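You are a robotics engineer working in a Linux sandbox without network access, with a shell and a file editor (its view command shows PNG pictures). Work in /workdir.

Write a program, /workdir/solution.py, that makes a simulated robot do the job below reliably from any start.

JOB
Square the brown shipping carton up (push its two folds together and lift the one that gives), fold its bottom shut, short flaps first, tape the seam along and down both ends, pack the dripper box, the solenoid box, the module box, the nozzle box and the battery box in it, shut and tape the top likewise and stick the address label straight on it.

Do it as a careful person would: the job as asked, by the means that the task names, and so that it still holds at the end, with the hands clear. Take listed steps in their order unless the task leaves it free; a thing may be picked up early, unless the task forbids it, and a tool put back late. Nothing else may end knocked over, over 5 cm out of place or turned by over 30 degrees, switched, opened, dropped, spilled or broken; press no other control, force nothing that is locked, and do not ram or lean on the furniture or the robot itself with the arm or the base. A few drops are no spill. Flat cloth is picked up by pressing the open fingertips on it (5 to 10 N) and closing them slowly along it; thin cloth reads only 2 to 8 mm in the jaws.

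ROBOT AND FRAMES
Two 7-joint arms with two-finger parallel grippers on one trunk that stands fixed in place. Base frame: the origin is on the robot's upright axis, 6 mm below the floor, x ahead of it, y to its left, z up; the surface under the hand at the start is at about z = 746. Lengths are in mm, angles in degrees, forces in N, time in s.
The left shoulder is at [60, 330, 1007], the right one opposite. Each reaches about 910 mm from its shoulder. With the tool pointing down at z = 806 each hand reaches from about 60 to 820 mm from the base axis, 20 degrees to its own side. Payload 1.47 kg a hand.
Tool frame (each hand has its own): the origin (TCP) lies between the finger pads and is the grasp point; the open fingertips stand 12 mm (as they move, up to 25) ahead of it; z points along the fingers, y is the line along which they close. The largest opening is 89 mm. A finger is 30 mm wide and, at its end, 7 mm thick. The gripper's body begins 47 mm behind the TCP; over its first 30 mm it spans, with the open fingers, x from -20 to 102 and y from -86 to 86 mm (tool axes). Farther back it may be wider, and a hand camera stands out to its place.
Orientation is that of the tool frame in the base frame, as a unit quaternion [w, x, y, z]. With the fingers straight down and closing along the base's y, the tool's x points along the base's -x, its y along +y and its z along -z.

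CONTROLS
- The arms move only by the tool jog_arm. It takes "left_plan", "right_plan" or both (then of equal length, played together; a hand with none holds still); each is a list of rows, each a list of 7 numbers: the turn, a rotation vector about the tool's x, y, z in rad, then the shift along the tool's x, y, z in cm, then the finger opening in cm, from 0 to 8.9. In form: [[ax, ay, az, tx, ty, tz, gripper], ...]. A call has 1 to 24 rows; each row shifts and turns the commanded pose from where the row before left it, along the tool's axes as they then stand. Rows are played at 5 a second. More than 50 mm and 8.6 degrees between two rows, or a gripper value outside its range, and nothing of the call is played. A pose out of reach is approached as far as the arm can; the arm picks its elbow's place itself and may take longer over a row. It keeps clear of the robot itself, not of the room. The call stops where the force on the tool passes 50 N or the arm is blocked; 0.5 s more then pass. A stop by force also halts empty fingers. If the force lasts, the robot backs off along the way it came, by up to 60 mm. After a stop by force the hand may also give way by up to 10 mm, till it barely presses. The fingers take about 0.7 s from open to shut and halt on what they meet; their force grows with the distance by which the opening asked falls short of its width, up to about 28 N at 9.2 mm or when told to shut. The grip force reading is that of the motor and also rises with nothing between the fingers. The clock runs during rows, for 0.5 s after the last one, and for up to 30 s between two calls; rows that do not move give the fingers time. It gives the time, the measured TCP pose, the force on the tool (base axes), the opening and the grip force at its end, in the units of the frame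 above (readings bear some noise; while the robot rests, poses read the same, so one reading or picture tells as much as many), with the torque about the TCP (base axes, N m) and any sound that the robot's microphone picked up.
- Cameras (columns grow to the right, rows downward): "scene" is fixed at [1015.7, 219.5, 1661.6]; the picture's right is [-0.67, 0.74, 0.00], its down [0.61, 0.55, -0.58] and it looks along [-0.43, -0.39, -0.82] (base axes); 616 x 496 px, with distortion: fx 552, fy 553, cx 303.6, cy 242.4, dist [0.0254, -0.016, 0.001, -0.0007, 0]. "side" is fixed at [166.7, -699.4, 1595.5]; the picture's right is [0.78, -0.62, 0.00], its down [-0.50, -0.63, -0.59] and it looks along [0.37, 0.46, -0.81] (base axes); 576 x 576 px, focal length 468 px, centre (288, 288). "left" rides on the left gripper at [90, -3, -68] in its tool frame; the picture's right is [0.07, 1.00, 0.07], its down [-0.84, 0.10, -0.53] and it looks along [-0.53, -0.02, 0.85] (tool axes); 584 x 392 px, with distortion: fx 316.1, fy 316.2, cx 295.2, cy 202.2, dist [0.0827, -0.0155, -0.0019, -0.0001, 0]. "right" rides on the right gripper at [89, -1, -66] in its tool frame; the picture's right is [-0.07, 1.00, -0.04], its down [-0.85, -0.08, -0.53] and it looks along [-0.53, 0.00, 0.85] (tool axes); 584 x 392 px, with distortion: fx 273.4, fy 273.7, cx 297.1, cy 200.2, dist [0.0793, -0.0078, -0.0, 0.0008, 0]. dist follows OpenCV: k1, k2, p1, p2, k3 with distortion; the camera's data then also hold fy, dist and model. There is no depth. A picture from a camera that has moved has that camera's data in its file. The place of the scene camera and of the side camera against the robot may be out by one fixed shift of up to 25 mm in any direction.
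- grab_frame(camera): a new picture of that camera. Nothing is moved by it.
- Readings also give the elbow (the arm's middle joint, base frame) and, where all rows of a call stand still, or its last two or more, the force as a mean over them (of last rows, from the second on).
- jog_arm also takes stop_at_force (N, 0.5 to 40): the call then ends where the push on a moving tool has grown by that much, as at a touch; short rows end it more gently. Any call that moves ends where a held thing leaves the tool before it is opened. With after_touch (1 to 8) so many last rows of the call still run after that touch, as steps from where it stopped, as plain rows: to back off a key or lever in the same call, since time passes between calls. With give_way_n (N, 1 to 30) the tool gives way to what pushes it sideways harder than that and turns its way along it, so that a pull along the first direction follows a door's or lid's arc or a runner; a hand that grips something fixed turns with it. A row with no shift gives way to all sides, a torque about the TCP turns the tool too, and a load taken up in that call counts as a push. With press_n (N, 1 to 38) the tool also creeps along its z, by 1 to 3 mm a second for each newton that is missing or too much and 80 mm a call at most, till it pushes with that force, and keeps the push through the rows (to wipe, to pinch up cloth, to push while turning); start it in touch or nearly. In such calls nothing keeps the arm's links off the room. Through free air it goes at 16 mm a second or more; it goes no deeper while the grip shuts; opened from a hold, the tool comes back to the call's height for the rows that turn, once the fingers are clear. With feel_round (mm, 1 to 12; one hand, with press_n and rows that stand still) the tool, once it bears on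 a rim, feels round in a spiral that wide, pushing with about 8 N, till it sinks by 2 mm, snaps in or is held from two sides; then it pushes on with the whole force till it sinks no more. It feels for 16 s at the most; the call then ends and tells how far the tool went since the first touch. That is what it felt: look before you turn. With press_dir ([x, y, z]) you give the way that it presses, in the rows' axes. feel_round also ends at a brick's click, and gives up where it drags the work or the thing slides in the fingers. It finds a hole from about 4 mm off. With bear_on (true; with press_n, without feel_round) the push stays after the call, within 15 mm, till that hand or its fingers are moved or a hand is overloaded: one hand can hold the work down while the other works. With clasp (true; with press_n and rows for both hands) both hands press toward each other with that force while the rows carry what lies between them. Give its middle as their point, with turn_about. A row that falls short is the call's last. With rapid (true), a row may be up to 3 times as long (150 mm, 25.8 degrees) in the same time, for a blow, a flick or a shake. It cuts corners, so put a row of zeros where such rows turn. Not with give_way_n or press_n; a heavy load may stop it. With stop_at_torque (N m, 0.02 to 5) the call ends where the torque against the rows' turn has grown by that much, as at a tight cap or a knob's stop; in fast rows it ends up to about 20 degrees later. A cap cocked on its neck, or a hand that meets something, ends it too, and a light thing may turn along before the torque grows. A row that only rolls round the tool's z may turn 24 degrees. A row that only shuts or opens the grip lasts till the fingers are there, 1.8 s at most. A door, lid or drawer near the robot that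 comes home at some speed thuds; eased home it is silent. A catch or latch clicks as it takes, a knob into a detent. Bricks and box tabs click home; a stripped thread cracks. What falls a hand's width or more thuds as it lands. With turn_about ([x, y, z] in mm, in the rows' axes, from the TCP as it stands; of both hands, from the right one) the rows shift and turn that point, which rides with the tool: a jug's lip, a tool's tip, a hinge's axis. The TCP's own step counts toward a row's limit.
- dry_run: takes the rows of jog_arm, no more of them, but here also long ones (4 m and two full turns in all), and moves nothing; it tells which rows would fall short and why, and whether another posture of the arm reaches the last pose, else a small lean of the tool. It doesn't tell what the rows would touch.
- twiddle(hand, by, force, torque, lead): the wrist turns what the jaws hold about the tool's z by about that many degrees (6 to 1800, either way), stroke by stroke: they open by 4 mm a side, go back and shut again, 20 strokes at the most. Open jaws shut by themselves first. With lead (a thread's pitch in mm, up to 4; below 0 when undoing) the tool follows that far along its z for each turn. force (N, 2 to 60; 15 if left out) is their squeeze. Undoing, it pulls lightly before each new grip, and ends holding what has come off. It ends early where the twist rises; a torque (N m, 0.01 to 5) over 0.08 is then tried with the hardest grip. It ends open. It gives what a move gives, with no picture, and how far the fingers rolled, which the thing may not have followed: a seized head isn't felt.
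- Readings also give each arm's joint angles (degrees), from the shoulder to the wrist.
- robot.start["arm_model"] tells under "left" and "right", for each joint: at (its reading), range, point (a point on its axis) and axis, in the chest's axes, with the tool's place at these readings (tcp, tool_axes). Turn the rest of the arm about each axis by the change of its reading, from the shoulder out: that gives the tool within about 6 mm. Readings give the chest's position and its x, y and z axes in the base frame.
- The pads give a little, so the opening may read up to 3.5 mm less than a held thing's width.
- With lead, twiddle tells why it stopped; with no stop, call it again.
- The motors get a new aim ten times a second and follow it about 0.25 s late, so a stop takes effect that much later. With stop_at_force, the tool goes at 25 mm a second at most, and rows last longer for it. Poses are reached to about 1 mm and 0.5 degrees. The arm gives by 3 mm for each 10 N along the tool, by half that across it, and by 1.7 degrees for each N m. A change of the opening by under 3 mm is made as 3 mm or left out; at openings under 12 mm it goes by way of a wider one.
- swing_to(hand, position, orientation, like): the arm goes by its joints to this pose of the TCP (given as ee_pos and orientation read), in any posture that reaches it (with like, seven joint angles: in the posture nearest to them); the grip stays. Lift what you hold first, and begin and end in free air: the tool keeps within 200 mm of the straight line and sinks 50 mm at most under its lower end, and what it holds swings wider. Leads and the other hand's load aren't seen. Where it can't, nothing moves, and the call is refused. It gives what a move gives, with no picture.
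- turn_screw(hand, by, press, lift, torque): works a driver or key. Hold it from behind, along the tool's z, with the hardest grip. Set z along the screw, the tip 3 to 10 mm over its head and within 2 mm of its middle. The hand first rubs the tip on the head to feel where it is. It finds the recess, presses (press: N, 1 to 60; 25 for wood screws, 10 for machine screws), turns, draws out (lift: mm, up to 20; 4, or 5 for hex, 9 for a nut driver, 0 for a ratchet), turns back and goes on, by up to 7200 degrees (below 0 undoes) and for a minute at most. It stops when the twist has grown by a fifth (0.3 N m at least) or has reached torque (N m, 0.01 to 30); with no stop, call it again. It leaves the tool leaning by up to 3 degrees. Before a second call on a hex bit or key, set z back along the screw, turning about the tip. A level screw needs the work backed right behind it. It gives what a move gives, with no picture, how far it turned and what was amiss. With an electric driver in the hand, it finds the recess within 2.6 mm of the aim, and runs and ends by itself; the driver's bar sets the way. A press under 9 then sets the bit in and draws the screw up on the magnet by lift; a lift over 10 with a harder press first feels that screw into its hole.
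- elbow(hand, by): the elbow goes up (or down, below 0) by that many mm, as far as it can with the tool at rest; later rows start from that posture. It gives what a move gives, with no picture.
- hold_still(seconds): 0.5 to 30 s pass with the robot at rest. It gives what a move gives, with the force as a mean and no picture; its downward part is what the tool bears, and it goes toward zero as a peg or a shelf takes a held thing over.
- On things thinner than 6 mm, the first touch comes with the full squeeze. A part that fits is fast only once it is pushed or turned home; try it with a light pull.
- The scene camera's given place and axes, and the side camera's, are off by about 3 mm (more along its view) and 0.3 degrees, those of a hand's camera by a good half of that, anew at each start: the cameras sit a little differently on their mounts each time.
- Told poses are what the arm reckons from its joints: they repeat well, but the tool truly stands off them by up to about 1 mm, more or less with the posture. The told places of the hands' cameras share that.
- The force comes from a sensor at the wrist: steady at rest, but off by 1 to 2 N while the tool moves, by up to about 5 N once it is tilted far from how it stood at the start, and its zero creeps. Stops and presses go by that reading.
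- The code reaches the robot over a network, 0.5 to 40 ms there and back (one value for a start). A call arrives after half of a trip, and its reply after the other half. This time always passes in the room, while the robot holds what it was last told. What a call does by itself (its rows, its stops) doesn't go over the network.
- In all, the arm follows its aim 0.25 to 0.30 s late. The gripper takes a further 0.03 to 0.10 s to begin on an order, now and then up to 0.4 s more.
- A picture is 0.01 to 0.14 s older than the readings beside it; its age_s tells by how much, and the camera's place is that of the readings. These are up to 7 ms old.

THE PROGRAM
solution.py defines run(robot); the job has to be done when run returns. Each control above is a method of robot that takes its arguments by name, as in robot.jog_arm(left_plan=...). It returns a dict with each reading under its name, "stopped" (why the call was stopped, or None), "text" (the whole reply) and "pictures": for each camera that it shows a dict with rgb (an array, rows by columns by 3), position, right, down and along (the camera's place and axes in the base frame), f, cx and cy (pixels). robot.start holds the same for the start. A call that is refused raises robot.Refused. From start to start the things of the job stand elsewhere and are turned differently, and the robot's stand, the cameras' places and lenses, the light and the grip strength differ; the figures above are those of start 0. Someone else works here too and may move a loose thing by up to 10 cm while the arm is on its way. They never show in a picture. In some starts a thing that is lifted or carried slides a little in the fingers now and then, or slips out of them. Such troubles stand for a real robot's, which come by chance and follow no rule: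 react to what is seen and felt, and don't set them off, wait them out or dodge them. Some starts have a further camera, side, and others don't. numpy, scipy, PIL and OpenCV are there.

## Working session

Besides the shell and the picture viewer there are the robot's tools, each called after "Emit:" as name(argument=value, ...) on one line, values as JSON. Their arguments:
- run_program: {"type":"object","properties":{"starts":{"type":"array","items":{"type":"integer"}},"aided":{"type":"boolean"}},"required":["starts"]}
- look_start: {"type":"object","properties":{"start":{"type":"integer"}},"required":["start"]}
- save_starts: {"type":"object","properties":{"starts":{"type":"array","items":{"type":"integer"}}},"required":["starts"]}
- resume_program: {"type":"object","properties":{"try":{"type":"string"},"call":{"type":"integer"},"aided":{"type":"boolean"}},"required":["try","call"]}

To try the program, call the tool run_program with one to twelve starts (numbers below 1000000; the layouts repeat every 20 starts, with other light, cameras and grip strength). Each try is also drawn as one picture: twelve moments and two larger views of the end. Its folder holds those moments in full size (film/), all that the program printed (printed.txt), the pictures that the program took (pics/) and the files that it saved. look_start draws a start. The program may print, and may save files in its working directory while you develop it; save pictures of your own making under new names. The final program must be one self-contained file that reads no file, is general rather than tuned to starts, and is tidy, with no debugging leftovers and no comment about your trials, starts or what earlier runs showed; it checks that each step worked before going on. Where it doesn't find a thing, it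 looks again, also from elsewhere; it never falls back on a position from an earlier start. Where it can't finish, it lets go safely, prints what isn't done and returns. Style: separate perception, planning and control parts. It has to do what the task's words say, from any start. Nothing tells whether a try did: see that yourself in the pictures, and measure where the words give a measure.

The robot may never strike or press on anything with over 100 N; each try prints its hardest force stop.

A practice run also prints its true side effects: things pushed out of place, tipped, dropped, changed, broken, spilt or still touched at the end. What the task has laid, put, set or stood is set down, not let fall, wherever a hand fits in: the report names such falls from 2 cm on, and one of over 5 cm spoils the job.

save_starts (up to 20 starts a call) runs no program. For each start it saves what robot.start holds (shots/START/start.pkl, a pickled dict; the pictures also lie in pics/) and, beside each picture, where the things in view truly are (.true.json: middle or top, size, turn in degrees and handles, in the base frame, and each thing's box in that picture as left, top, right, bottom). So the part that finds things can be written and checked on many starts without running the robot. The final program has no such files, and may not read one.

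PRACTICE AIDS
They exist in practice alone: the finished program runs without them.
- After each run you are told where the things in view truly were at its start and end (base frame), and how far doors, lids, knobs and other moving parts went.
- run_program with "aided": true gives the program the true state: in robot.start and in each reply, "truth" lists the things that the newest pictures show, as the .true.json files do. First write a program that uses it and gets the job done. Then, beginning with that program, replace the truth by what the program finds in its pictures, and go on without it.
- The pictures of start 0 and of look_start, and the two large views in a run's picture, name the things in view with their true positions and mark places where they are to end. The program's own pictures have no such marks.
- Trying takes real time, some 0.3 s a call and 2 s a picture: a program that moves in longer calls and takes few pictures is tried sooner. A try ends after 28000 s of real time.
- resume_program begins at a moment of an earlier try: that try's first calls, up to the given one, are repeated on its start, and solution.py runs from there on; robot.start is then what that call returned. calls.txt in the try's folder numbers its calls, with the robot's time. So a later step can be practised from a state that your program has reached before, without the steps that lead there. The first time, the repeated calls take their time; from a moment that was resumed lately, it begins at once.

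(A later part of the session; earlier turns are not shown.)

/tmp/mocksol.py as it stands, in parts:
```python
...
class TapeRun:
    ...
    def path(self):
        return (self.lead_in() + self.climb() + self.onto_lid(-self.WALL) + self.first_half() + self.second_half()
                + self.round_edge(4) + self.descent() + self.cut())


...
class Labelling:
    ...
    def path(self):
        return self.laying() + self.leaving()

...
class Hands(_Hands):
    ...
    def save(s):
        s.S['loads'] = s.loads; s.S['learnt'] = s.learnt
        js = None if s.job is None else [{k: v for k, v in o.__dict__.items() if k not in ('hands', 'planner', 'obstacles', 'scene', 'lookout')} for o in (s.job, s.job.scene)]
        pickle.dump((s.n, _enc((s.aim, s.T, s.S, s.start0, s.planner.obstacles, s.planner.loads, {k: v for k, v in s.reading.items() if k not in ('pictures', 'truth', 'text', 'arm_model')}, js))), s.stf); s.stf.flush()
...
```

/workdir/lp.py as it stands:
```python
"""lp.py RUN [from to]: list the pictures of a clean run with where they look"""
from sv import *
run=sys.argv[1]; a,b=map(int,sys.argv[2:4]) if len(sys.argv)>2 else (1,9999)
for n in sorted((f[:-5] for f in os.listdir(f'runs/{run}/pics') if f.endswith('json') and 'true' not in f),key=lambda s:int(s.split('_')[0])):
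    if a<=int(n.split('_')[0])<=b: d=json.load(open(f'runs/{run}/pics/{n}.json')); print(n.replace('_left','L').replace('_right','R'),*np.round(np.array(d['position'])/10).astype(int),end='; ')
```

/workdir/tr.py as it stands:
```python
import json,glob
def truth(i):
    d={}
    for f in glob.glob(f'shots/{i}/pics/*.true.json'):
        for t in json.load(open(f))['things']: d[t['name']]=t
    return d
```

View /workdir/v/a.png

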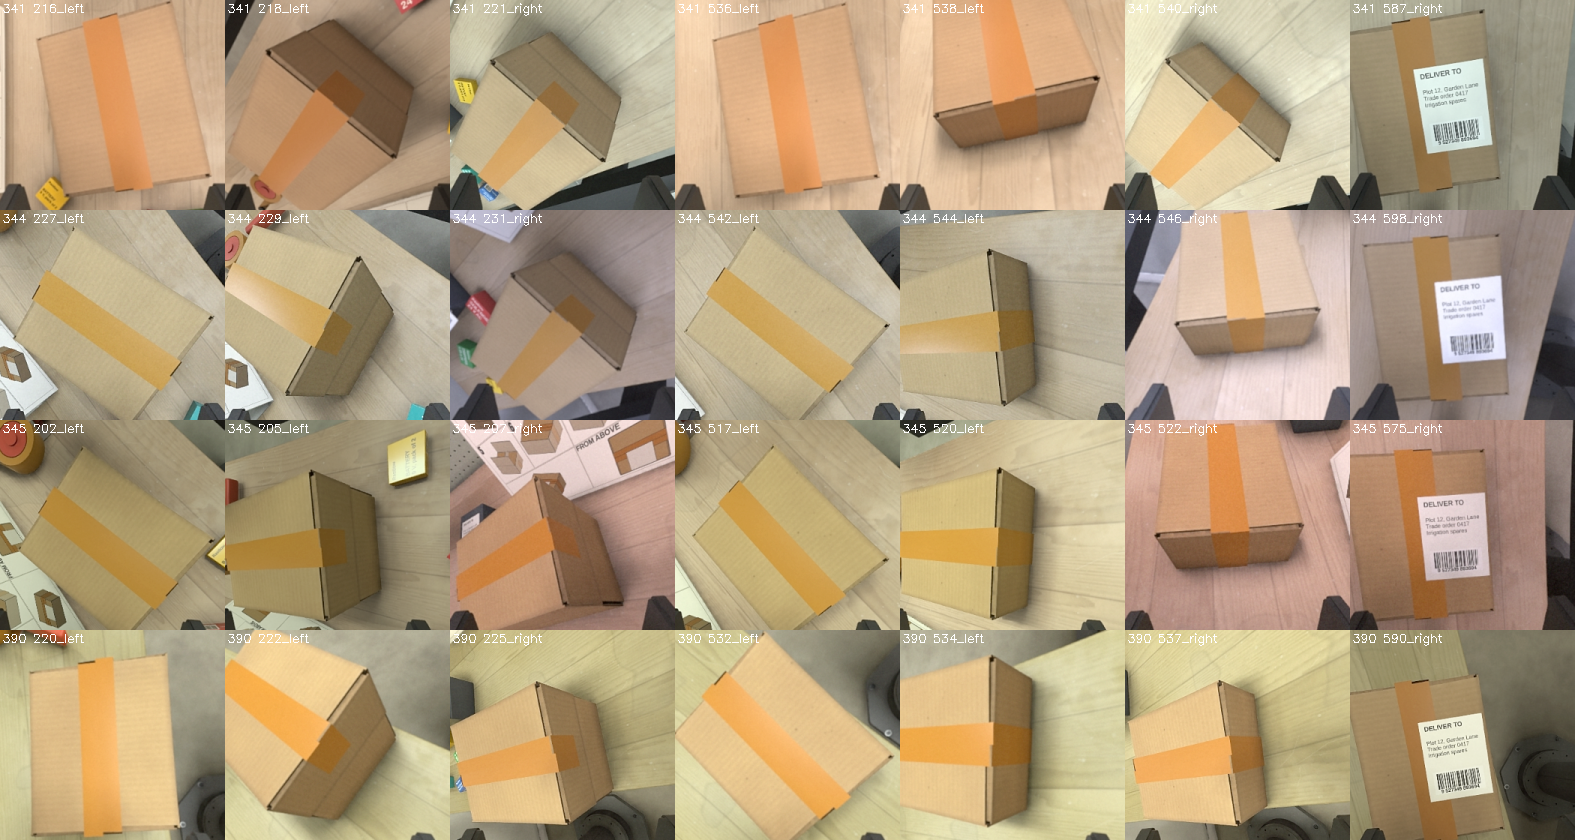

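Emit:
run_program(starts=[400,402,403,406,407,408,409,411])

```text
start 400: the program ran to its end; ended at 921 s after 553 calls; force stops 0; side effects: none; picture: runs/087_start400/film.png
truly, at the start (base frame, mm): brown shipping carton middle [554.0, -223.0, 748.0], turned -100.0 degrees; dripper box middle [459.0, -5.0, 765.0], turned 74.0 degrees; brown shipping carton inside top [515.0, -216.0, 840.0], turned -100.0 degrees; solenoid box middle [717.0, 179.0, 767.0], turned -53.0 degrees; module box middle [593.0, 73.0, 762.0], turned 146.0 degrees; nozzle box middle [610.0, -58.0, 760.0], turned 171.0 degrees; battery box middle [484.0, 100.0, 757.0], turned 109.0 degrees; address label middle [750.0, -39.0, 821.0], turned -84.0 degrees; brown shipping carton back wall middle [523.0, -400.0, 758.0], turned to 178.0 degrees (shut 90.0, open 0.0); brown shipping carton back bottom flap middle [433.0, -384.0, 758.0], turned to 0.0 degrees (shut 90.0, open 0.0); brown shipping carton right wall middle [520.0, -420.0, 751.0], turned to 2.0 degrees (shut 90.0, open 0.0); brown shipping carton back top flap middle [613.0, -415.0, 758.0], turned to 0.0 degrees (shut 90.0, open 0.0); brown shipping carton right bottom flap middle [434.0, -405.0, 751.0], turned to -0.0 degrees (shut 90.0, open 0.0); brown shipping carton right top flap middle [606.0, -435.0, 751.0], turned to -0.0 degrees (shut 90.0, open 0.0); brown shipping carton left wall middle [557.0, -203.0, 755.0], turned to 2.0 degrees (shut 90.0, open 0.0); brown shipping carton front bottom flap middle [464.0, -207.0, 748.0], turned to 0.0 degrees (shut 90.0, open 0.0)
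truly, at the end (base frame, mm): brown shipping carton middle [558.0, -221.0, 794.0], turned -85.0 degrees; dripper box middle [518.0, -163.0, 772.0], turned -86.0 degrees; brown shipping carton inside top [466.0, -229.0, 754.0], turned -85.0 degrees; module box middle [420.0, -174.0, 769.0], turned -85.0 degrees; nozzle box middle [439.0, -288.0, 767.0], turned -85.0 degrees; battery box middle [520.0, -171.0, 801.0], turned -86.0 degrees; address label middle [421.0, -232.0, 841.0], turned -175.0 degrees; brown shipping carton left top flap middle [460.0, -162.0, 836.0], turned to 89.9 degrees (shut 90.0, open 0.0); brown shipping carton back top flap middle [420.0, -231.0, 839.0], turned to 90.2 degrees (shut 90.0, open 0.0); brown shipping carton front top flap middle [512.0, -225.0, 839.0], turned to 90.2 degrees (shut 90.0, open 0.0); brown shipping carton right top flap middle [473.0, -294.0, 836.0], turned to 89.9 degrees (shut 90.0, open 0.0); brown shipping carton left wall middle [456.0, -117.0, 794.0], turned to 90.7 degrees (shut 90.0, open 0.0); brown shipping carton back wall middle [375.0, -235.0, 794.0], turned to 89.3 degrees (shut 90.0, open 0.0); brown shipping carton right wall middle [476.0, -340.0, 794.0], turned to 90.7 degrees (shut 90.0, open 0.0); brown shipping carton left bottom flap middle [460.0, -162.0, 752.0], turned to 89.7 degrees (shut 90.0, open 0.0); brown shipping carton back bottom flap middle [420.0, -231.0, 748.0], turned to 90.0 degrees (shut 90.0, open 0.0)
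truly, parts that move: brown shipping carton back wall turns from 90 (shut) to 0 (open) degrees: 178 at the start, 45 to 178 on the way, 89.3 at the end; brown shipping carton back bottom flap turns from 90 (shut) to 0 (open) degrees: 0 at the start, -1.1 to 90.3 on the way, 90 at the end; brown shipping carton right wall turns from 90 (shut) to 0 (open) degrees: 2 at the start, 2 to 135 on the way, 90.7 at the end; brown shipping carton back top flap turns from 90 (shut) to 0 (open) degrees: 0 at the start, -0.4 to 90.3 on the way, 90.2 at the end; brown shipping carton right bottom flap turns from 90 (shut) to 0 (open) degrees: -0 at the start, -0 to 115.7 on the way, 89.7 at the end; brown shipping carton right top flap turns from 90 (shut) to 0 (open) degrees: -0 at the start, -0 to 99.5 on the way, 89.9 at the end; brown shipping carton left wall turns from 90 (shut) to 0 (open) degrees: 2 at the start, 2 to 135 on the way, 90.7 at the end; brown shipping carton front bottom flap turns from 90 (shut) to 0 (open) degrees: 0 at the start, 0 to 90.3 on the way, 90 at the end
trying again: the dripper box is not seen between the fingers
trying again: the module has slipped out of the fingers
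the carton is packed, taped and labelled

start 402: the program ran to its end; ended at 888 s after 530 calls; force stops 0; side effects: none; picture: runs/087_start402/film.png
truly, at the start (base frame, mm): brown shipping carton middle [443.0, -189.0, 732.0], turned -88.0 degrees; dripper box middle [364.0, 100.0, 750.0], turned -92.0 degrees; brown shipping carton inside top [403.0, -190.0, 824.0], turned -88.0 degrees; solenoid box middle [390.0, 282.0, 752.0], turned 84.0 degrees; module box middle [434.0, 75.0, 747.0], turned 68.0 degrees; nozzle box middle [558.0, 97.0, 745.0], turned -40.0 degrees; battery box middle [467.0, 176.0, 741.0], turned 158.0 degrees; address label middle [687.0, 145.0, 806.0], turned -102.0 degrees; brown shipping carton left wall middle [442.0, -169.0, 739.0], turned to 2.0 degrees (shut 90.0, open 0.0); brown shipping carton left bottom flap middle [354.0, -172.0, 739.0], turned to 0.0 degrees (shut 90.0, open 0.0); brown shipping carton front bottom flap middle [351.0, -193.0, 732.0], turned to 0.0 degrees (shut 90.0, open 0.0); brown shipping carton left top flap middle [529.0, -165.0, 739.0], turned to 0.0 degrees (shut 90.0, open 0.0); brown shipping carton front top flap middle [534.0, -185.0, 732.0], turned to 0.0 degrees (shut 90.0, open 0.0); brown shipping carton back wall middle [450.0, -369.0, 742.0], turned to 178.0 degrees (shut 90.0, open 0.0); brown shipping carton back bottom flap middle [359.0, -372.0, 742.0], turned to 0.0 degrees (shut 90.0, open 0.0); label feeder middle [712.0, 140.0, 768.0], turned -102.0 degrees
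truly, at the end (base frame, mm): brown shipping carton middle [574.0, -190.0, 778.0], turned -84.0 degrees; dripper box middle [532.0, -132.0, 757.0], turned 95.0 degrees; brown shipping carton inside top [483.0, -198.0, 738.0], turned -84.0 degrees; solenoid box middle [543.0, -254.0, 759.0], turned 95.0 degrees; module box middle [455.0, -139.0, 754.0], turned -85.0 degrees; nozzle box middle [461.0, -223.0, 752.0], turned -85.0 degrees; battery box middle [458.0, -146.0, 782.0], turned -85.0 degrees; address label middle [439.0, -200.0, 825.0], turned -175.0 degrees; brown shipping carton back top flap middle [437.0, -201.0, 823.0], turned to 90.2 degrees (shut 90.0, open 0.0); brown shipping carton left top flap middle [476.0, -132.0, 820.0], turned to 89.9 degrees (shut 90.0, open 0.0); brown shipping carton front top flap middle [529.0, -194.0, 823.0], turned to 90.2 degrees (shut 90.0, open 0.0); brown shipping carton right top flap middle [489.0, -264.0, 820.0], turned to 89.9 degrees (shut 90.0, open 0.0); brown shipping carton left wall middle [472.0, -86.0, 778.0], turned to 90.4 degrees (shut 90.0, open 0.0); brown shipping carton back wall middle [391.0, -206.0, 778.0], turned to 89.6 degrees (shut 90.0, open 0.0); brown shipping carton left bottom flap middle [476.0, -132.0, 736.0], turned to 89.7 degrees (shut 90.0, open 0.0); brown shipping carton back bottom flap middle [437.0, -201.0, 732.0], turned to 90.0 degrees (shut 90.0, open 0.0)
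truly, parts that move: brown shipping carton left wall turns from 90 (shut) to 0 (open) degrees: 2 at the start, 2 to 135 on the way, 90.4 at the end; brown shipping carton left bottom flap turns from 90 (shut) to 0 (open) degrees: 0 at the start, 0 to 117.3 on the way, 89.7 at the end; brown shipping carton front bottom flap turns from 90 (shut) to 0 (open) degrees: 0 at the start, 0 to 90.3 on the way, 90 at the end; brown shipping carton left top flap turns from 90 (shut) to 0 (open) degrees: 0 at the start, 0 to 97.7 on the way, 89.9 at the end; brown shipping carton front top flap turns from 90 (shut) to 0 (open) degrees: 0 at the start, -1.2 to 90.3 on the way, 90.2 at the end; brown shipping carton back wall turns from 90 (shut) to 0 (open) degrees: 178 at the start, 45 to 178 on the way, 89.6 at the end; brown shipping carton back bottom flap turns from 90 (shut) to 0 (open) degrees: 0 at the start, -0.7 to 90.3 on the way, 90 at the end; brown shipping carton right wall turns from 90 (shut) to 0 (open) degrees: 2 at the start, 2 to 135 on the way, 90.4 at the end
the carton is packed, taped and labelled

start 403: the program ran to its end; ended at 930 s after 570 calls; force stops 0; side effects: none; picture: runs/087_start403/film.png
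truly, at the start (base frame, mm): brown shipping carton middle [497.0, -46.0, 741.0], turned -62.0 degrees; dripper box middle [673.0, 161.0, 761.0], turned 104.0 degrees; brown shipping carton inside top [462.0, -64.0, 833.0], turned -62.0 degrees; solenoid box middle [487.0, 274.0, 763.0], turned -43.0 degrees; module box middle [341.0, 185.0, 758.0], turned 37.0 degrees; nozzle box middle [314.0, 289.0, 755.0], turned -80.0 degrees; battery box middle [490.0, 144.0, 751.0], turned -137.0 degrees; address label middle [620.0, 275.0, 814.0], turned -79.0 degrees; brown shipping carton left bottom flap middle [410.0, -69.0, 748.0], turned to 0.0 degrees (shut 90.0, open 0.0); brown shipping carton front bottom flap middle [416.0, -88.0, 741.0], turned to 0.0 degrees (shut 90.0, open 0.0); brown shipping carton left wall middle [488.0, -28.0, 748.0], turned to 2.0 degrees (shut 90.0, open 0.0); brown shipping carton back bottom flap middle [499.0, -248.0, 751.0], turned to 0.0 degrees (shut 90.0, open 0.0); brown shipping carton back wall middle [580.0, -206.0, 751.0], turned to 178.0 degrees (shut 90.0, open 0.0); brown shipping carton left top flap middle [565.0, 12.0, 748.0], turned to 0.0 degrees (shut 90.0, open 0.0); brown shipping carton front top flap middle [578.0, -4.0, 741.0], turned to 0.0 degrees (shut 90.0, open 0.0); brown shipping carton right bottom flap middle [512.0, -264.0, 744.0], turned to -0.0 degrees (shut 90.0, open 0.0)
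truly, at the end (base frame, mm): brown shipping carton middle [542.0, -157.0, 787.0], turned -85.0 degrees; dripper box middle [489.0, -107.0, 768.0], turned -89.0 degrees; brown shipping carton inside top [451.0, -165.0, 747.0], turned -85.0 degrees; solenoid box middle [406.0, -202.0, 770.0], turned -83.0 degrees; module box middle [482.0, -194.0, 765.0], turned -81.0 degrees; nozzle box middle [486.0, -187.0, 799.0], turned 95.0 degrees; battery box middle [494.0, -105.0, 801.0], turned 94.0 degrees; address label middle [406.0, -173.0, 834.0], turned -174.0 degrees; brown shipping carton back top flap middle [405.0, -169.0, 832.0], turned to 90.2 degrees (shut 90.0, open 0.0); brown shipping carton left top flap middle [444.0, -99.0, 828.0], turned to 89.9 degrees (shut 90.0, open 0.0); brown shipping carton front top flap middle [497.0, -161.0, 832.0], turned to 90.2 degrees (shut 90.0, open 0.0); brown shipping carton right top flap middle [457.0, -231.0, 828.0], turned to 89.9 degrees (shut 90.0, open 0.0); brown shipping carton left wall middle [440.0, -54.0, 787.0], turned to 90.2 degrees (shut 90.0, open 0.0); brown shipping carton back wall middle [359.0, -173.0, 787.0], turned to 89.8 degrees (shut 90.0, open 0.0); brown shipping carton left bottom flap middle [444.0, -99.0, 745.0], turned to 89.7 degrees (shut 90.0, open 0.0); brown shipping carton back bottom flap middle [405.0, -169.0, 741.0], turned to 90.0 degrees (shut 90.0, open 0.0)
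truly, parts that move: brown shipping carton left bottom flap turns from 90 (shut) to 0 (open) degrees: 0 at the start, 0 to 115.3 on the way, 89.7 at the end; brown shipping carton front bottom flap turns from 90 (shut) to 0 (open) degrees: 0 at the start, 0 to 90.3 on the way, 90 at the end; brown shipping carton left wall turns from 90 (shut) to 0 (open) degrees: 2 at the start, 2 to 135 on the way, 90.2 at the end; brown shipping carton back bottom flap turns from 90 (shut) to 0 (open) degrees: 0 at the start, -1.3 to 90.3 on the way, 90 at the end; brown shipping carton back wall turns from 90 (shut) to 0 (open) degrees: 178 at the start, 45 to 178 on the way, 89.8 at the end; brown shipping carton left top flap turns from 90 (shut) to 0 (open) degrees: 0 at the start, 0 to 97.2 on the way, 89.9 at the end; brown shipping carton front top flap turns from 90 (shut) to 0 (open) degrees: 0 at the start, -1.1 to 90.3 on the way, 90.2 at the end; brown shipping carton right bottom flap turns from 90 (shut) to 0 (open) degrees: -0 at the start, -0.4 to 116.5 on the way, 89.7 at the end
trying again: the solenoid has slipped out of the fingers
trying again: the nozzle does not come to stand where it should
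trying again: the battery has slipped out of the fingers
the carton is packed, taped and labelled

start 406: the program ran to its end; ended at 977 s after 582 calls; force stops 0; side effects: none; picture: runs/087_start406/film.png
truly, at the start (base frame, mm): brown shipping carton middle [529.0, -159.0, 743.0], turned -104.0 degrees; dripper box middle [491.0, 277.0, 761.0], turned 178.0 degrees; brown shipping carton inside top [490.0, -150.0, 835.0], turned -104.0 degrees; solenoid box middle [490.0, 43.0, 763.0], turned -84.0 degrees; module box middle [422.0, 151.0, 758.0], turned -18.0 degrees; nozzle box middle [810.0, 47.0, 756.0], turned 137.0 degrees; battery box middle [389.0, -8.0, 752.0], turned 170.0 degrees; address label middle [589.0, 67.0, 817.0], turned -92.0 degrees; brown shipping carton left bottom flap middle [448.0, -119.0, 750.0], turned to 0.0 degrees (shut 90.0, open 0.0); brown shipping carton front bottom flap middle [440.0, -137.0, 743.0], turned to 0.0 degrees (shut 90.0, open 0.0); brown shipping carton back bottom flap middle [397.0, -312.0, 754.0], turned to 0.0 degrees (shut 90.0, open 0.0); brown shipping carton left wall middle [533.0, -139.0, 750.0], turned to 2.0 degrees (shut 90.0, open 0.0); brown shipping carton right bottom flap middle [396.0, -333.0, 746.0], turned to -0.0 degrees (shut 90.0, open 0.0); brown shipping carton back wall middle [486.0, -334.0, 754.0], turned to 178.0 degrees (shut 90.0, open 0.0); brown shipping carton right wall middle [481.0, -354.0, 746.0], turned to 2.0 degrees (shut 90.0, open 0.0); brown shipping carton left top flap middle [618.0, -160.0, 750.0], turned to 0.0 degrees (shut 90.0, open 0.0)
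truly, at the end (base frame, mm): brown shipping carton middle [543.0, -220.0, 789.0], turned -85.0 degrees; dripper box middle [490.0, -166.0, 769.0], turned 94.0 degrees; brown shipping carton inside top [451.0, -227.0, 749.0], turned -85.0 degrees; solenoid box middle [505.0, -254.0, 770.0], turned 99.0 degrees; module box middle [408.0, -294.0, 766.0], turned -85.0 degrees; nozzle box middle [415.0, -274.0, 797.0], turned 102.0 degrees; battery box middle [493.0, -171.0, 799.0], turned -86.0 degrees; address label middle [407.0, -232.0, 837.0], turned -175.0 degrees; brown shipping carton back top flap middle [405.0, -233.0, 835.0], turned to 90.2 degrees (shut 90.0, open 0.0); brown shipping carton left top flap middle [446.0, -162.0, 831.0], turned to 89.9 degrees (shut 90.0, open 0.0); brown shipping carton front top flap middle [497.0, -223.0, 835.0], turned to 90.2 degrees (shut 90.0, open 0.0); brown shipping carton right top flap middle [457.0, -294.0, 831.0], turned to 89.9 degrees (shut 90.0, open 0.0); brown shipping carton left wall middle [441.0, -117.0, 789.0], turned to 89.6 degrees (shut 90.0, open 0.0); brown shipping carton back wall middle [360.0, -236.0, 789.0], turned to 90.4 degrees (shut 90.0, open 0.0); brown shipping carton left bottom flap middle [446.0, -162.0, 747.0], turned to 89.7 degrees (shut 90.0, open 0.0); brown shipping carton back bottom flap middle [405.0, -233.0, 743.0], turned to 90.0 degrees (shut 90.0, open 0.0)
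truly, parts that move: brown shipping carton left bottom flap turns from 90 (shut) to 0 (open) degrees: 0 at the start, -0.1 to 115.1 on the way, 89.7 at the end; brown shipping carton front bottom flap turns from 90 (shut) to 0 (open) degrees: 0 at the start, 0 to 90.3 on the way, 90 at the end; brown shipping carton back bottom flap turns from 90 (shut) to 0 (open) degrees: 0 at the start, -0.9 to 90.3 on the way, 90 at the end; brown shipping carton left wall turns from 90 (shut) to 0 (open) degrees: 2 at the start, 2 to 135 on the way, 89.6 at the end; brown shipping carton right bottom flap turns from 90 (shut) to 0 (open) degrees: -0 at the start, -0.3 to 116.7 on the way, 89.7 at the end; brown shipping carton back wall turns from 90 (shut) to 0 (open) degrees: 178 at the start, 45 to 178 on the way, 90.4 at the end; brown shipping carton right wall turns from 90 (shut) to 0 (open) degrees: 2 at the start, 2 to 135 on the way, 89.6 at the end; brown shipping carton left top flap turns from 90 (shut) to 0 (open) degrees: 0 at the start, -0.1 to 97.7 on the way, 89.9 at the end
trying again: the carton is not to be seen as it should be now (open)
the carton is packed, taped and labelled

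start 407: the program ran to its end; ended at 1181 s after 735 calls; force stops 0; side effects: none; picture: runs/087_start407/film.png
truly, at the start (base frame, mm): brown shipping carton middle [466.0, -143.0, 745.0], turned -72.0 degrees; dripper box middle [451.0, 141.0, 764.0], turned 158.0 degrees; brown shipping carton inside top [428.0, -155.0, 837.0], turned -72.0 degrees; solenoid box middle [470.0, 227.0, 766.0], turned -23.0 degrees; module box middle [502.0, 29.0, 761.0], turned 80.0 degrees; nozzle box middle [688.0, -47.0, 759.0], turned -139.0 degrees; battery box middle [618.0, 331.0, 755.0], turned -124.0 degrees; address label middle [601.0, 105.0, 818.0], turned -109.0 degrees; label feeder middle [626.0, 97.0, 781.0], turned -109.0 degrees; brown shipping carton left bottom flap middle [376.0, -150.0, 752.0], turned to 0.0 degrees (shut 90.0, open 0.0); brown shipping carton front bottom flap middle [379.0, -171.0, 745.0], turned to 0.0 degrees (shut 90.0, open 0.0); brown shipping carton left wall middle [460.0, -124.0, 752.0], turned to 2.0 degrees (shut 90.0, open 0.0); brown shipping carton back bottom flap middle [433.0, -342.0, 755.0], turned to 0.0 degrees (shut 90.0, open 0.0); brown shipping carton left top flap middle [543.0, -98.0, 752.0], turned to 0.0 degrees (shut 90.0, open 0.0); brown shipping carton back wall middle [520.0, -315.0, 755.0], turned to 178.0 degrees (shut 90.0, open 0.0); brown shipping carton right bottom flap middle [443.0, -360.0, 748.0], turned to -0.0 degrees (shut 90.0, open 0.0)
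truly, at the end (base frame, mm): brown shipping carton middle [571.0, -152.0, 791.0], turned -79.0 degrees; dripper box middle [523.0, -102.0, 771.0], turned -80.0 degrees; brown shipping carton inside top [481.0, -169.0, 751.0], turned -79.0 degrees; solenoid box middle [447.0, -116.0, 773.0], turned 103.0 degrees; module box middle [542.0, -219.0, 768.0], turned 102.0 degrees; nozzle box middle [464.0, -216.0, 766.0], turned 100.0 degrees; battery box middle [538.0, -214.0, 797.0], turned -80.0 degrees; address label middle [436.0, -177.0, 838.0], turned -169.0 degrees; brown shipping carton back top flap middle [435.0, -175.0, 836.0], turned to 90.2 degrees (shut 90.0, open 0.0); brown shipping carton left top flap middle [467.0, -103.0, 833.0], turned to 89.9 degrees (shut 90.0, open 0.0); brown shipping carton front top flap middle [526.0, -160.0, 836.0], turned to 90.2 degrees (shut 90.0, open 0.0); brown shipping carton right top flap middle [494.0, -232.0, 833.0], turned to 89.9 degrees (shut 90.0, open 0.0); brown shipping carton left wall middle [460.0, -58.0, 791.0], turned to 91.0 degrees (shut 90.0, open 0.0); brown shipping carton back wall middle [390.0, -183.0, 791.0], turned to 89.0 degrees (shut 90.0, open 0.0); brown shipping carton left bottom flap middle [467.0, -103.0, 749.0], turned to 89.7 degrees (shut 90.0, open 0.0); brown shipping carton back bottom flap middle [435.0, -175.0, 745.0], turned to 90.0 degrees (shut 90.0, open 0.0)
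truly, parts that move: brown shipping carton left bottom flap turns from 90 (shut) to 0 (open) degrees: 0 at the start, 0 to 116.8 on the way, 89.7 at the end; brown shipping carton front bottom flap turns from 90 (shut) to 0 (open) degrees: 0 at the start, 0 to 90.3 on the way, 90 at the end; brown shipping carton left wall turns from 90 (shut) to 0 (open) degrees: 2 at the start, 2 to 135 on the way, 91 at the end; brown shipping carton back bottom flap turns from 90 (shut) to 0 (open) degrees: 0 at the start, -1.1 to 90.3 on the way, 90 at the end; brown shipping carton left top flap turns from 90 (shut) to 0 (open) degrees: 0 at the start, 0 to 97 on the way, 89.9 at the end; brown shipping carton back wall turns from 90 (shut) to 0 (open) degrees: 178 at the start, 45 to 178 on the way, 89 at the end; brown shipping carton right bottom flap turns from 90 (shut) to 0 (open) degrees: -0 at the start, -0.5 to 113.8 on the way, 89.7 at the end; brown shipping carton front top flap turns from 90 (shut) to 0 (open) degrees: 0 at the start, 0 to 90.3 on the way, 90.2 at the end
trying again: the module has slipped out of the fingers
trying again: the tape does not lie along the seam and down both ends
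the carton is packed, taped and labelled

start 408: the program ran to its end; ended at 881 s after 536 calls; force stops 0; side effects: none; picture: runs/087_start408/film.png
truly, at the start (base frame, mm): brown shipping carton middle [402.0, -223.0, 744.0], turned -90.0 degrees; dripper box middle [397.0, -36.0, 762.0], turned -75.0 degrees; brown shipping carton inside top [362.0, -223.0, 836.0], turned -90.0 degrees; solenoid box middle [263.0, 177.0, 764.0], turned -81.0 degrees; module box middle [379.0, 106.0, 759.0], turned 105.0 degrees; nozzle box middle [462.0, 29.0, 757.0], turned 81.0 degrees; battery box middle [359.0, 256.0, 753.0], turned -169.0 degrees; address label middle [620.0, 95.0, 818.0], turned -100.0 degrees; brown shipping carton back wall middle [401.0, -403.0, 754.0], turned to 178.0 degrees (shut 90.0, open 0.0); brown shipping carton back top flap middle [492.0, -403.0, 754.0], turned to 0.0 degrees (shut 90.0, open 0.0); brown shipping carton back bottom flap middle [310.0, -402.0, 754.0], turned to 0.0 degrees (shut 90.0, open 0.0); brown shipping carton left wall middle [402.0, -203.0, 751.0], turned to 2.0 degrees (shut 90.0, open 0.0); brown shipping carton front top flap middle [493.0, -223.0, 744.0], turned to 0.0 degrees (shut 90.0, open 0.0); brown shipping carton left top flap middle [489.0, -203.0, 751.0], turned to 0.0 degrees (shut 90.0, open 0.0); brown shipping carton front bottom flap middle [310.0, -223.0, 744.0], turned to 0.0 degrees (shut 90.0, open 0.0); brown shipping carton left bottom flap middle [314.0, -202.0, 751.0], turned to 0.0 degrees (shut 90.0, open 0.0)
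truly, at the end (base frame, mm): brown shipping carton middle [497.0, -221.0, 790.0], turned -84.0 degrees; dripper box middle [446.0, -164.0, 769.0], turned 96.0 degrees; brown shipping carton inside top [406.0, -230.0, 750.0], turned -84.0 degrees; solenoid box middle [361.0, -171.0, 771.0], turned -84.0 degrees; module box middle [368.0, -294.0, 766.0], turned 95.0 degrees; nozzle box middle [438.0, -267.0, 764.0], turned 99.0 degrees; address label middle [365.0, -230.0, 837.0], turned -174.0 degrees; brown shipping carton left top flap middle [398.0, -162.0, 832.0], turned to 89.9 degrees (shut 90.0, open 0.0); brown shipping carton back top flap middle [360.0, -231.0, 835.0], turned to 90.2 degrees (shut 90.0, open 0.0); brown shipping carton front top flap middle [452.0, -226.0, 835.0], turned to 90.2 degrees (shut 90.0, open 0.0); brown shipping carton right top flap middle [414.0, -294.0, 832.0], turned to 89.9 degrees (shut 90.0, open 0.0); brown shipping carton left wall middle [394.0, -117.0, 790.0], turned to 91.3 degrees (shut 90.0, open 0.0); brown shipping carton back wall middle [314.0, -235.0, 790.0], turned to 88.7 degrees (shut 90.0, open 0.0); brown shipping carton left bottom flap middle [398.0, -162.0, 748.0], turned to 89.7 degrees (shut 90.0, open 0.0); brown shipping carton back bottom flap middle [360.0, -231.0, 744.0], turned to 90.0 degrees (shut 90.0, open 0.0); brown shipping carton right wall middle [417.0, -339.0, 790.0], turned to 91.3 degrees (shut 90.0, open 0.0)
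truly, parts that move: brown shipping carton back wall turns from 90 (shut) to 0 (open) degrees: 178 at the start, 45 to 178 on the way, 88.7 at the end; brown shipping carton back top flap turns from 90 (shut) to 0 (open) degrees: 0 at the start, 0 to 90.3 on the way, 90.2 at the end; brown shipping carton back bottom flap turns from 90 (shut) to 0 (open) degrees: 0 at the start, -0.4 to 90.3 on the way, 90 at the end; brown shipping carton left wall turns from 90 (shut) to 0 (open) degrees: 2 at the start, 2 to 135 on the way, 91.3 at the end; brown shipping carton front top flap turns from 90 (shut) to 0 (open) degrees: 0 at the start, -1.1 to 90.3 on the way, 90.2 at the end; brown shipping carton left top flap turns from 90 (shut) to 0 (open) degrees: 0 at the start, -0.1 to 97.8 on the way, 89.9 at the end; brown shipping carton front bottom flap turns from 90 (shut) to 0 (open) degrees: 0 at the start, 0 to 90.3 on the way, 90 at the end; brown shipping carton left bottom flap turns from 90 (shut) to 0 (open) degrees: 0 at the start, -0.1 to 115.6 on the way, 89.7 at the end
the carton is packed, taped and labelled

start 409: the program ran to its end; ended at 1061 s after 652 calls; force stops 0; side effects: none; picture: runs/087_start409/film.png
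truly, at the start (base frame, mm): brown shipping carton middle [452.0, -217.0, 739.0], turned -102.0 degrees; dripper box middle [412.0, 201.0, 759.0], turned 101.0 degrees; brown shipping carton inside top [413.0, -209.0, 831.0], turned -102.0 degrees; solenoid box middle [573.0, 178.0, 761.0], turned -36.0 degrees; module box middle [389.0, 84.0, 755.0], turned -73.0 degrees; nozzle box middle [364.0, -49.0, 753.0], turned -88.0 degrees; battery box middle [557.0, 83.0, 749.0], turned 38.0 degrees; address label middle [654.0, 23.0, 813.0], turned -94.0 degrees; brown shipping carton left wall middle [456.0, -197.0, 746.0], turned to 2.0 degrees (shut 90.0, open 0.0); brown shipping carton left bottom flap middle [370.0, -179.0, 746.0], turned to 0.0 degrees (shut 90.0, open 0.0); brown shipping carton front bottom flap middle [362.0, -198.0, 739.0], turned to 0.0 degrees (shut 90.0, open 0.0); brown shipping carton back wall middle [414.0, -393.0, 750.0], turned to 178.0 degrees (shut 90.0, open 0.0); brown shipping carton left top flap middle [541.0, -216.0, 746.0], turned to 0.0 degrees (shut 90.0, open 0.0); brown shipping carton back bottom flap middle [325.0, -374.0, 750.0], turned to 0.0 degrees (shut 90.0, open 0.0); brown shipping carton front top flap middle [541.0, -236.0, 739.0], turned to 0.0 degrees (shut 90.0, open 0.0); brown shipping carton right wall middle [410.0, -413.0, 742.0], turned to 2.0 degrees (shut 90.0, open 0.0)
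truly, at the end (base frame, mm): brown shipping carton middle [587.0, -219.0, 785.0], turned -84.0 degrees; brown shipping carton inside top [496.0, -228.0, 745.0], turned -84.0 degrees; solenoid box middle [555.0, -254.0, 768.0], turned 98.0 degrees; battery box middle [455.0, -270.0, 792.0], turned -81.0 degrees; address label middle [450.0, -232.0, 832.0], turned -174.0 degrees; brown shipping carton back top flap middle [450.0, -231.0, 830.0], turned to 90.2 degrees (shut 90.0, open 0.0); brown shipping carton left top flap middle [489.0, -161.0, 827.0], turned to 89.9 degrees (shut 90.0, open 0.0); brown shipping carton front top flap middle [542.0, -223.0, 831.0], turned to 90.2 degrees (shut 90.0, open 0.0); brown shipping carton right top flap middle [503.0, -293.0, 827.0], turned to 89.9 degrees (shut 90.0, open 0.0); brown shipping carton left wall middle [484.0, -116.0, 785.0], turned to 90.4 degrees (shut 90.0, open 0.0); brown shipping carton back wall middle [404.0, -236.0, 785.0], turned to 89.6 degrees (shut 90.0, open 0.0); brown shipping carton left bottom flap middle [489.0, -161.0, 743.0], turned to 89.7 degrees (shut 90.0, open 0.0); brown shipping carton back bottom flap middle [450.0, -231.0, 739.0], turned to 90.0 degrees (shut 90.0, open 0.0); brown shipping carton right wall middle [507.0, -338.0, 785.0], turned to 90.4 degrees (shut 90.0, open 0.0); brown shipping carton front bottom flap middle [542.0, -223.0, 739.0], turned to 90.0 degrees (shut 90.0, open 0.0); brown shipping carton right bottom flap middle [503.0, -293.0, 743.0], turned to 89.7 degrees (shut 90.0, open 0.0)
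truly, parts that move: brown shipping carton left wall turns from 90 (shut) to 0 (open) degrees: 2 at the start, 2 to 135 on the way, 90.4 at the end; brown shipping carton left bottom flap turns from 90 (shut) to 0 (open) degrees: 0 at the start, 0 to 115.4 on the way, 89.7 at the end; brown shipping carton front bottom flap turns from 90 (shut) to 0 (open) degrees: 0 at the start, 0 to 90.3 on the way, 90 at the end; brown shipping carton back wall turns from 90 (shut) to 0 (open) degrees: 178 at the start, 45 to 178 on the way, 89.6 at the end; brown shipping carton left top flap turns from 90 (shut) to 0 (open) degrees: 0 at the start, 0 to 99.1 on the way, 89.9 at the end; brown shipping carton back bottom flap turns from 90 (shut) to 0 (open) degrees: 0 at the start, -1 to 90.3 on the way, 90 at the end; brown shipping carton front top flap turns from 90 (shut) to 0 (open) degrees: 0 at the start, -1.8 to 90.3 on the way, 90.2 at the end; brown shipping carton right wall turns from 90 (shut) to 0 (open) degrees: 2 at the start, 2 to 135 on the way, 90.4 at the end
trying again: the tape does not lie along the seam and down both ends
the carton is packed, taped and labelled

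start 411: the program ran to its end; ended at 894 s after 517 calls; force stops 0; side effects: none; picture: runs/087_start411/film.png
truly, at the start (base frame, mm): brown shipping carton middle [616.0, -211.0, 750.0], turned -126.0 degrees; dripper box middle [599.0, 125.0, 768.0], turned 163.0 degrees; brown shipping carton inside top [584.0, -187.0, 842.0], turned -126.0 degrees; solenoid box middle [686.0, 226.0, 770.0], turned -174.0 degrees; module box middle [575.0, 250.0, 765.0], turned -90.0 degrees; nozzle box middle [717.0, -44.0, 763.0], turned 113.0 degrees; battery box middle [548.0, 26.0, 759.0], turned -83.0 degrees; address label middle [762.0, 97.0, 824.0], turned -110.0 degrees; brown shipping carton back bottom flap middle [437.0, -303.0, 761.0], turned to 0.0 degrees (shut 90.0, open 0.0); brown shipping carton front bottom flap middle [542.0, -157.0, 750.0], turned to 0.0 degrees (shut 90.0, open 0.0); brown shipping carton left bottom flap middle [557.0, -143.0, 757.0], turned to 0.0 degrees (shut 90.0, open 0.0); brown shipping carton right bottom flap middle [428.0, -321.0, 753.0], turned to -0.0 degrees (shut 90.0, open 0.0); brown shipping carton back wall middle [511.0, -356.0, 761.0], turned to 178.0 degrees (shut 90.0, open 0.0); brown shipping carton left wall middle [628.0, -194.0, 757.0], turned to 2.0 degrees (shut 90.0, open 0.0); brown shipping carton right wall middle [499.0, -373.0, 753.0], turned to 2.0 degrees (shut 90.0, open 0.0); brown shipping carton back top flap middle [585.0, -410.0, 761.0], turned to 0.0 degrees (shut 90.0, open 0.0)
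truly, at the end (base frame, mm): brown shipping carton middle [623.0, -195.0, 796.0], turned -82.0 degrees; dripper box middle [579.0, -146.0, 775.0], turned -82.0 degrees; brown shipping carton inside top [532.0, -208.0, 756.0], turned -82.0 degrees; solenoid box middle [590.0, -234.0, 777.0], turned 100.0 degrees; module box middle [493.0, -260.0, 772.0], turned 96.0 degrees; nozzle box middle [586.0, -228.0, 813.0], turned 100.0 degrees; battery box middle [580.0, -149.0, 806.0], turned 99.0 degrees; address label middle [490.0, -214.0, 844.0], turned -172.0 degrees; brown shipping carton left top flap middle [523.0, -143.0, 838.0], turned to 89.9 degrees (shut 90.0, open 0.0); brown shipping carton back top flap middle [486.0, -216.0, 842.0], turned to 90.2 degrees (shut 90.0, open 0.0); brown shipping carton front top flap middle [577.0, -201.0, 842.0], turned to 90.2 degrees (shut 90.0, open 0.0); brown shipping carton right top flap middle [541.0, -274.0, 838.0], turned to 89.9 degrees (shut 90.0, open 0.0); brown shipping carton left wall middle [516.0, -98.0, 796.0], turned to 89.4 degrees (shut 90.0, open 0.0); brown shipping carton back wall middle [441.0, -222.0, 796.0], turned to 90.6 degrees (shut 90.0, open 0.0); brown shipping carton left bottom flap middle [523.0, -143.0, 754.0], turned to 89.7 degrees (shut 90.0, open 0.0); brown shipping carton back bottom flap middle [486.0, -216.0, 750.0], turned to 90.0 degrees (shut 90.0, open 0.0)
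truly, parts that move: brown shipping carton back bottom flap turns from 90 (shut) to 0 (open) degrees: 0 at the start, -1.1 to 90.3 on the way, 90 at the end; brown shipping carton front bottom flap turns from 90 (shut) to 0 (open) degrees: 0 at the start, 0 to 90.3 on the way, 90 at the end; brown shipping carton left bottom flap turns from 90 (shut) to 0 (open) degrees: 0 at the start, 0 to 116.1 on the way, 89.7 at the end; brown shipping carton right bottom flap turns from 90 (shut) to 0 (open) degrees: -0 at the start, -0.5 to 116.1 on the way, 89.7 at the end; brown shipping carton back wall turns from 90 (shut) to 0 (open) degrees: 178 at the start, 45 to 178 on the way, 90.6 at the end; brown shipping carton left wall turns from 90 (shut) to 0 (open) degrees: 2 at the start, 2 to 135 on the way, 89.4 at the end; brown shipping carton right wall turns from 90 (shut) to 0 (open) degrees: 2 at the start, 2 to 135 on the way, 89.4 at the end; brown shipping carton back top flap turns from 90 (shut) to 0 (open) degrees: 0 at the start, 0 to 90.3 on the way, 90.2 at the end
the carton is packed, taped and labelled
```

```bash
cd /workdir; python3 ends.py 087_start400 087_start403 087_start407 087_start409; for r in 407 409 406; do echo $r; python3 lp.py 087_start$r 120 900; echo; done
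```

```text
407
144L 40 -1 122; 168R 42 -19 131; 213R 42 -19 122; 215R 55 -48 111; 218R 53 -52 88; 227R 41 -38 116; 291R 56 -49 111; 293L 44 -12 122; 295L 44 10 113; 298R 51 -42 113; 302R 56 -49 111; 331R 41 -19 122; 334R 56 -49 111; 338R 53 -52 88; 345R 41 -38 116; 411R 56 -49 111; 413L 44 -12 122; 415L 43 9 113; 417R 52 -42 113; 452L 43 -11 122; 454L 45 14 108; 456L 45 3 113; 468L 35 19 85; 483L 43 -12 122; 485L 47 23 109; 488L 47 12 113; 498L 37 27 86; 514L 43 -12 122; 516L 50 42 108; 518L 50 31 112; 523L 52 53 85; 539L 44 -12 122; 541L 69 -5 108; 543L 61 -12 112; 554R 61 -12 84; 572R 42 -20 122; 575L 62 33 108; 578L 62 21 112; 583L 68 41 84; 597L 44 -12 123; 646R 42 -19 113; 649R 56 -49 111; 652R 53 -52 88; 663R 42 -38 108; 731R 56 -49 111; 733L 44 -12 113; 735L 43 9 104; 738R 52 -42 104; 740L 60 11 110; 747L 48 24 100; 788R 44 -17 112; 
409
122R 40 -23 122; 125R 47 -64 111; 129R 45 -65 87; 141R 39 -42 115; 209R 47 -64 111; 211L 42 -16 122; 214L 42 5 113; 217R 50 -47 112; 222R 47 -64 111; 250R 40 -23 122; 253R 47 -64 111; 258R 43 -63 88; 269R 39 -42 116; 334R 40 -59 110; 336L 42 -16 122; 338L 43 5 113; 340R 51 -47 112; 378L 45 -18 122; 380L 42 20 108; 382L 42 9 112; 390L 39 32 85; 406L 45 -17 122; 408L 57 18 108; 410L 57 7 113; 419L 54 21 87; 436L 45 -17 122; 438L 39 9 108; 440L 39 -2 112; 447R 36 19 84; 460R 44 -24 122; 462L 36 -5 108; 464L 36 -16 112; 470R 37 6 84; 484R 43 -24 122; 488L 55 8 107; 491L 55 -3 111; 497R 59 11 86; 511R 43 -24 122; 556R 43 -24 113; 559R 47 -64 111; 567R 43 -63 88; 579R 40 -43 107; 643R 40 -59 110; 645L 45 -17 113; 647L 47 3 104; 649R 40 -47 102; 651L 59 5 109; 658L 49 -6 100; 705R 45 -23 112; 
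406
128R 42 -19 122; 131R 54 -61 111; 136R 52 -57 88; 147R 41 -38 116; 212R 55 -61 111; 215L 45 -12 122; 217L 44 9 112; 220R 53 -42 113; 256L 38 -12 120; 258L 41 -26 128; 261L 41 -7 124; 263L 30 -15 132; 267L 41 -17 122; 287L 38 -13 120; 293L 49 27 108; 295L 50 17 112; 299L 60 28 84; 312L 42 -18 122; 314L 49 5 108; 316L 49 -6 112; 321L 40 3 84; 340L 48 27 108; 342L 48 16 113; 346L 47 31 87; 366L 42 -17 122; 369L 43 16 107; 372L 42 5 112; 386R 33 18 84; 400R 39 -25 122; 403L 81 5 107; 406L 73 -2 112; 411L 84 2 86; 427L 42 -17 122; 429L 40 -1 107; 432L 39 -11 111; 436L 29 0 83; 448L 42 -17 122; 489R 38 -24 113; 492R 54 -61 111; 496R 52 -58 88; 504R 36 -44 107; 567R 55 -61 111; 569L 42 -18 113; 571L 43 3 104; 573R 47 -48 104; 575L 59 7 109; 587L 42 16 96; 634R 41 -23 112; 
```

View /workdir/v/a.png

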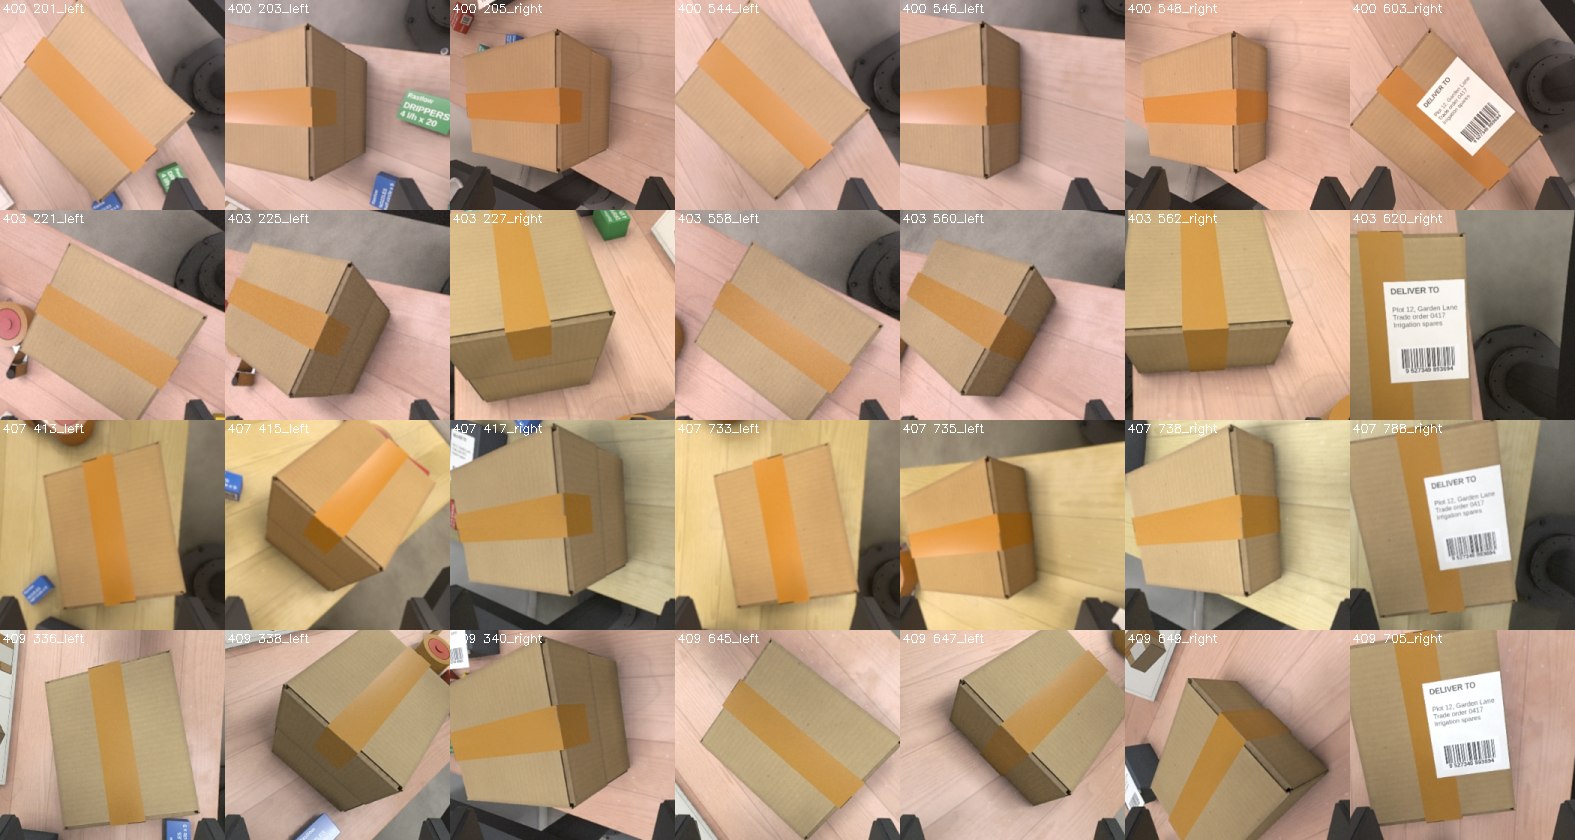

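```bash
cd /workdir && cat > /tmp/x.py <<'E'
import sys; sys.path.insert(0,'/workdir')
from lib import *
rows=[]
for d,ns in (('087_start407','293_left 295_left 298_right'),('087_start409','211_left 214_left 217_right'),('086_start337','211_left 213_left 216_right')):
    o=[]
    for n in ns.split():
        im=np.array(Image.open(f'runs/{d}/pics/{n}.png').convert('RGB'))[10:290,150:450]
        im=cv2.resize(im,None,fx=1.4,fy=1.4,interpolation=cv2.INTER_CUBIC).astype(float); im=(255*(im/im.max())**.8).astype(np.uint8); cv2.putText(im,d[9:]+' '+n,(2,12),0,.4,(255,255,255)); o.append(im)
    rows.append(np.hstack(o))
Image.fromarray(np.vstack(rows)).save('v/a.png')
E
python3 /tmp/x.py; grep -n "def tape_holds" -A45 parts/55_lookout.py; grep -n "def tape_" -A32 parts/24_carton.py
```

```text
176:    def tape_holds(self):
177-        """Whether the flaps stay shut, with tape along the seam and down both ends."""
178-        view = self.carton(LEFT, "taped")[0]
179-        carton = self.scene.carton
180-        u, n = carton.R[:, 0], carton.R[:, 1]
181-        checks = [shows_tape(view, (carton.at(-102, 0, LID), carton.at(102, 0, LID)), n)]
182-        for hand, side in OUTWARD.items():
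183-            tab = carton.at(side * END, 0, LID - 12), carton.at(side * END, 0, LID - 45)
184-            with contextlib.suppress(NoWay):
185-                checks.append(shows_tape(self.picture(hand, tab[0], 260, bias=-side * u * 0.7), tab, n))
186-        return all(checks)
187-
```

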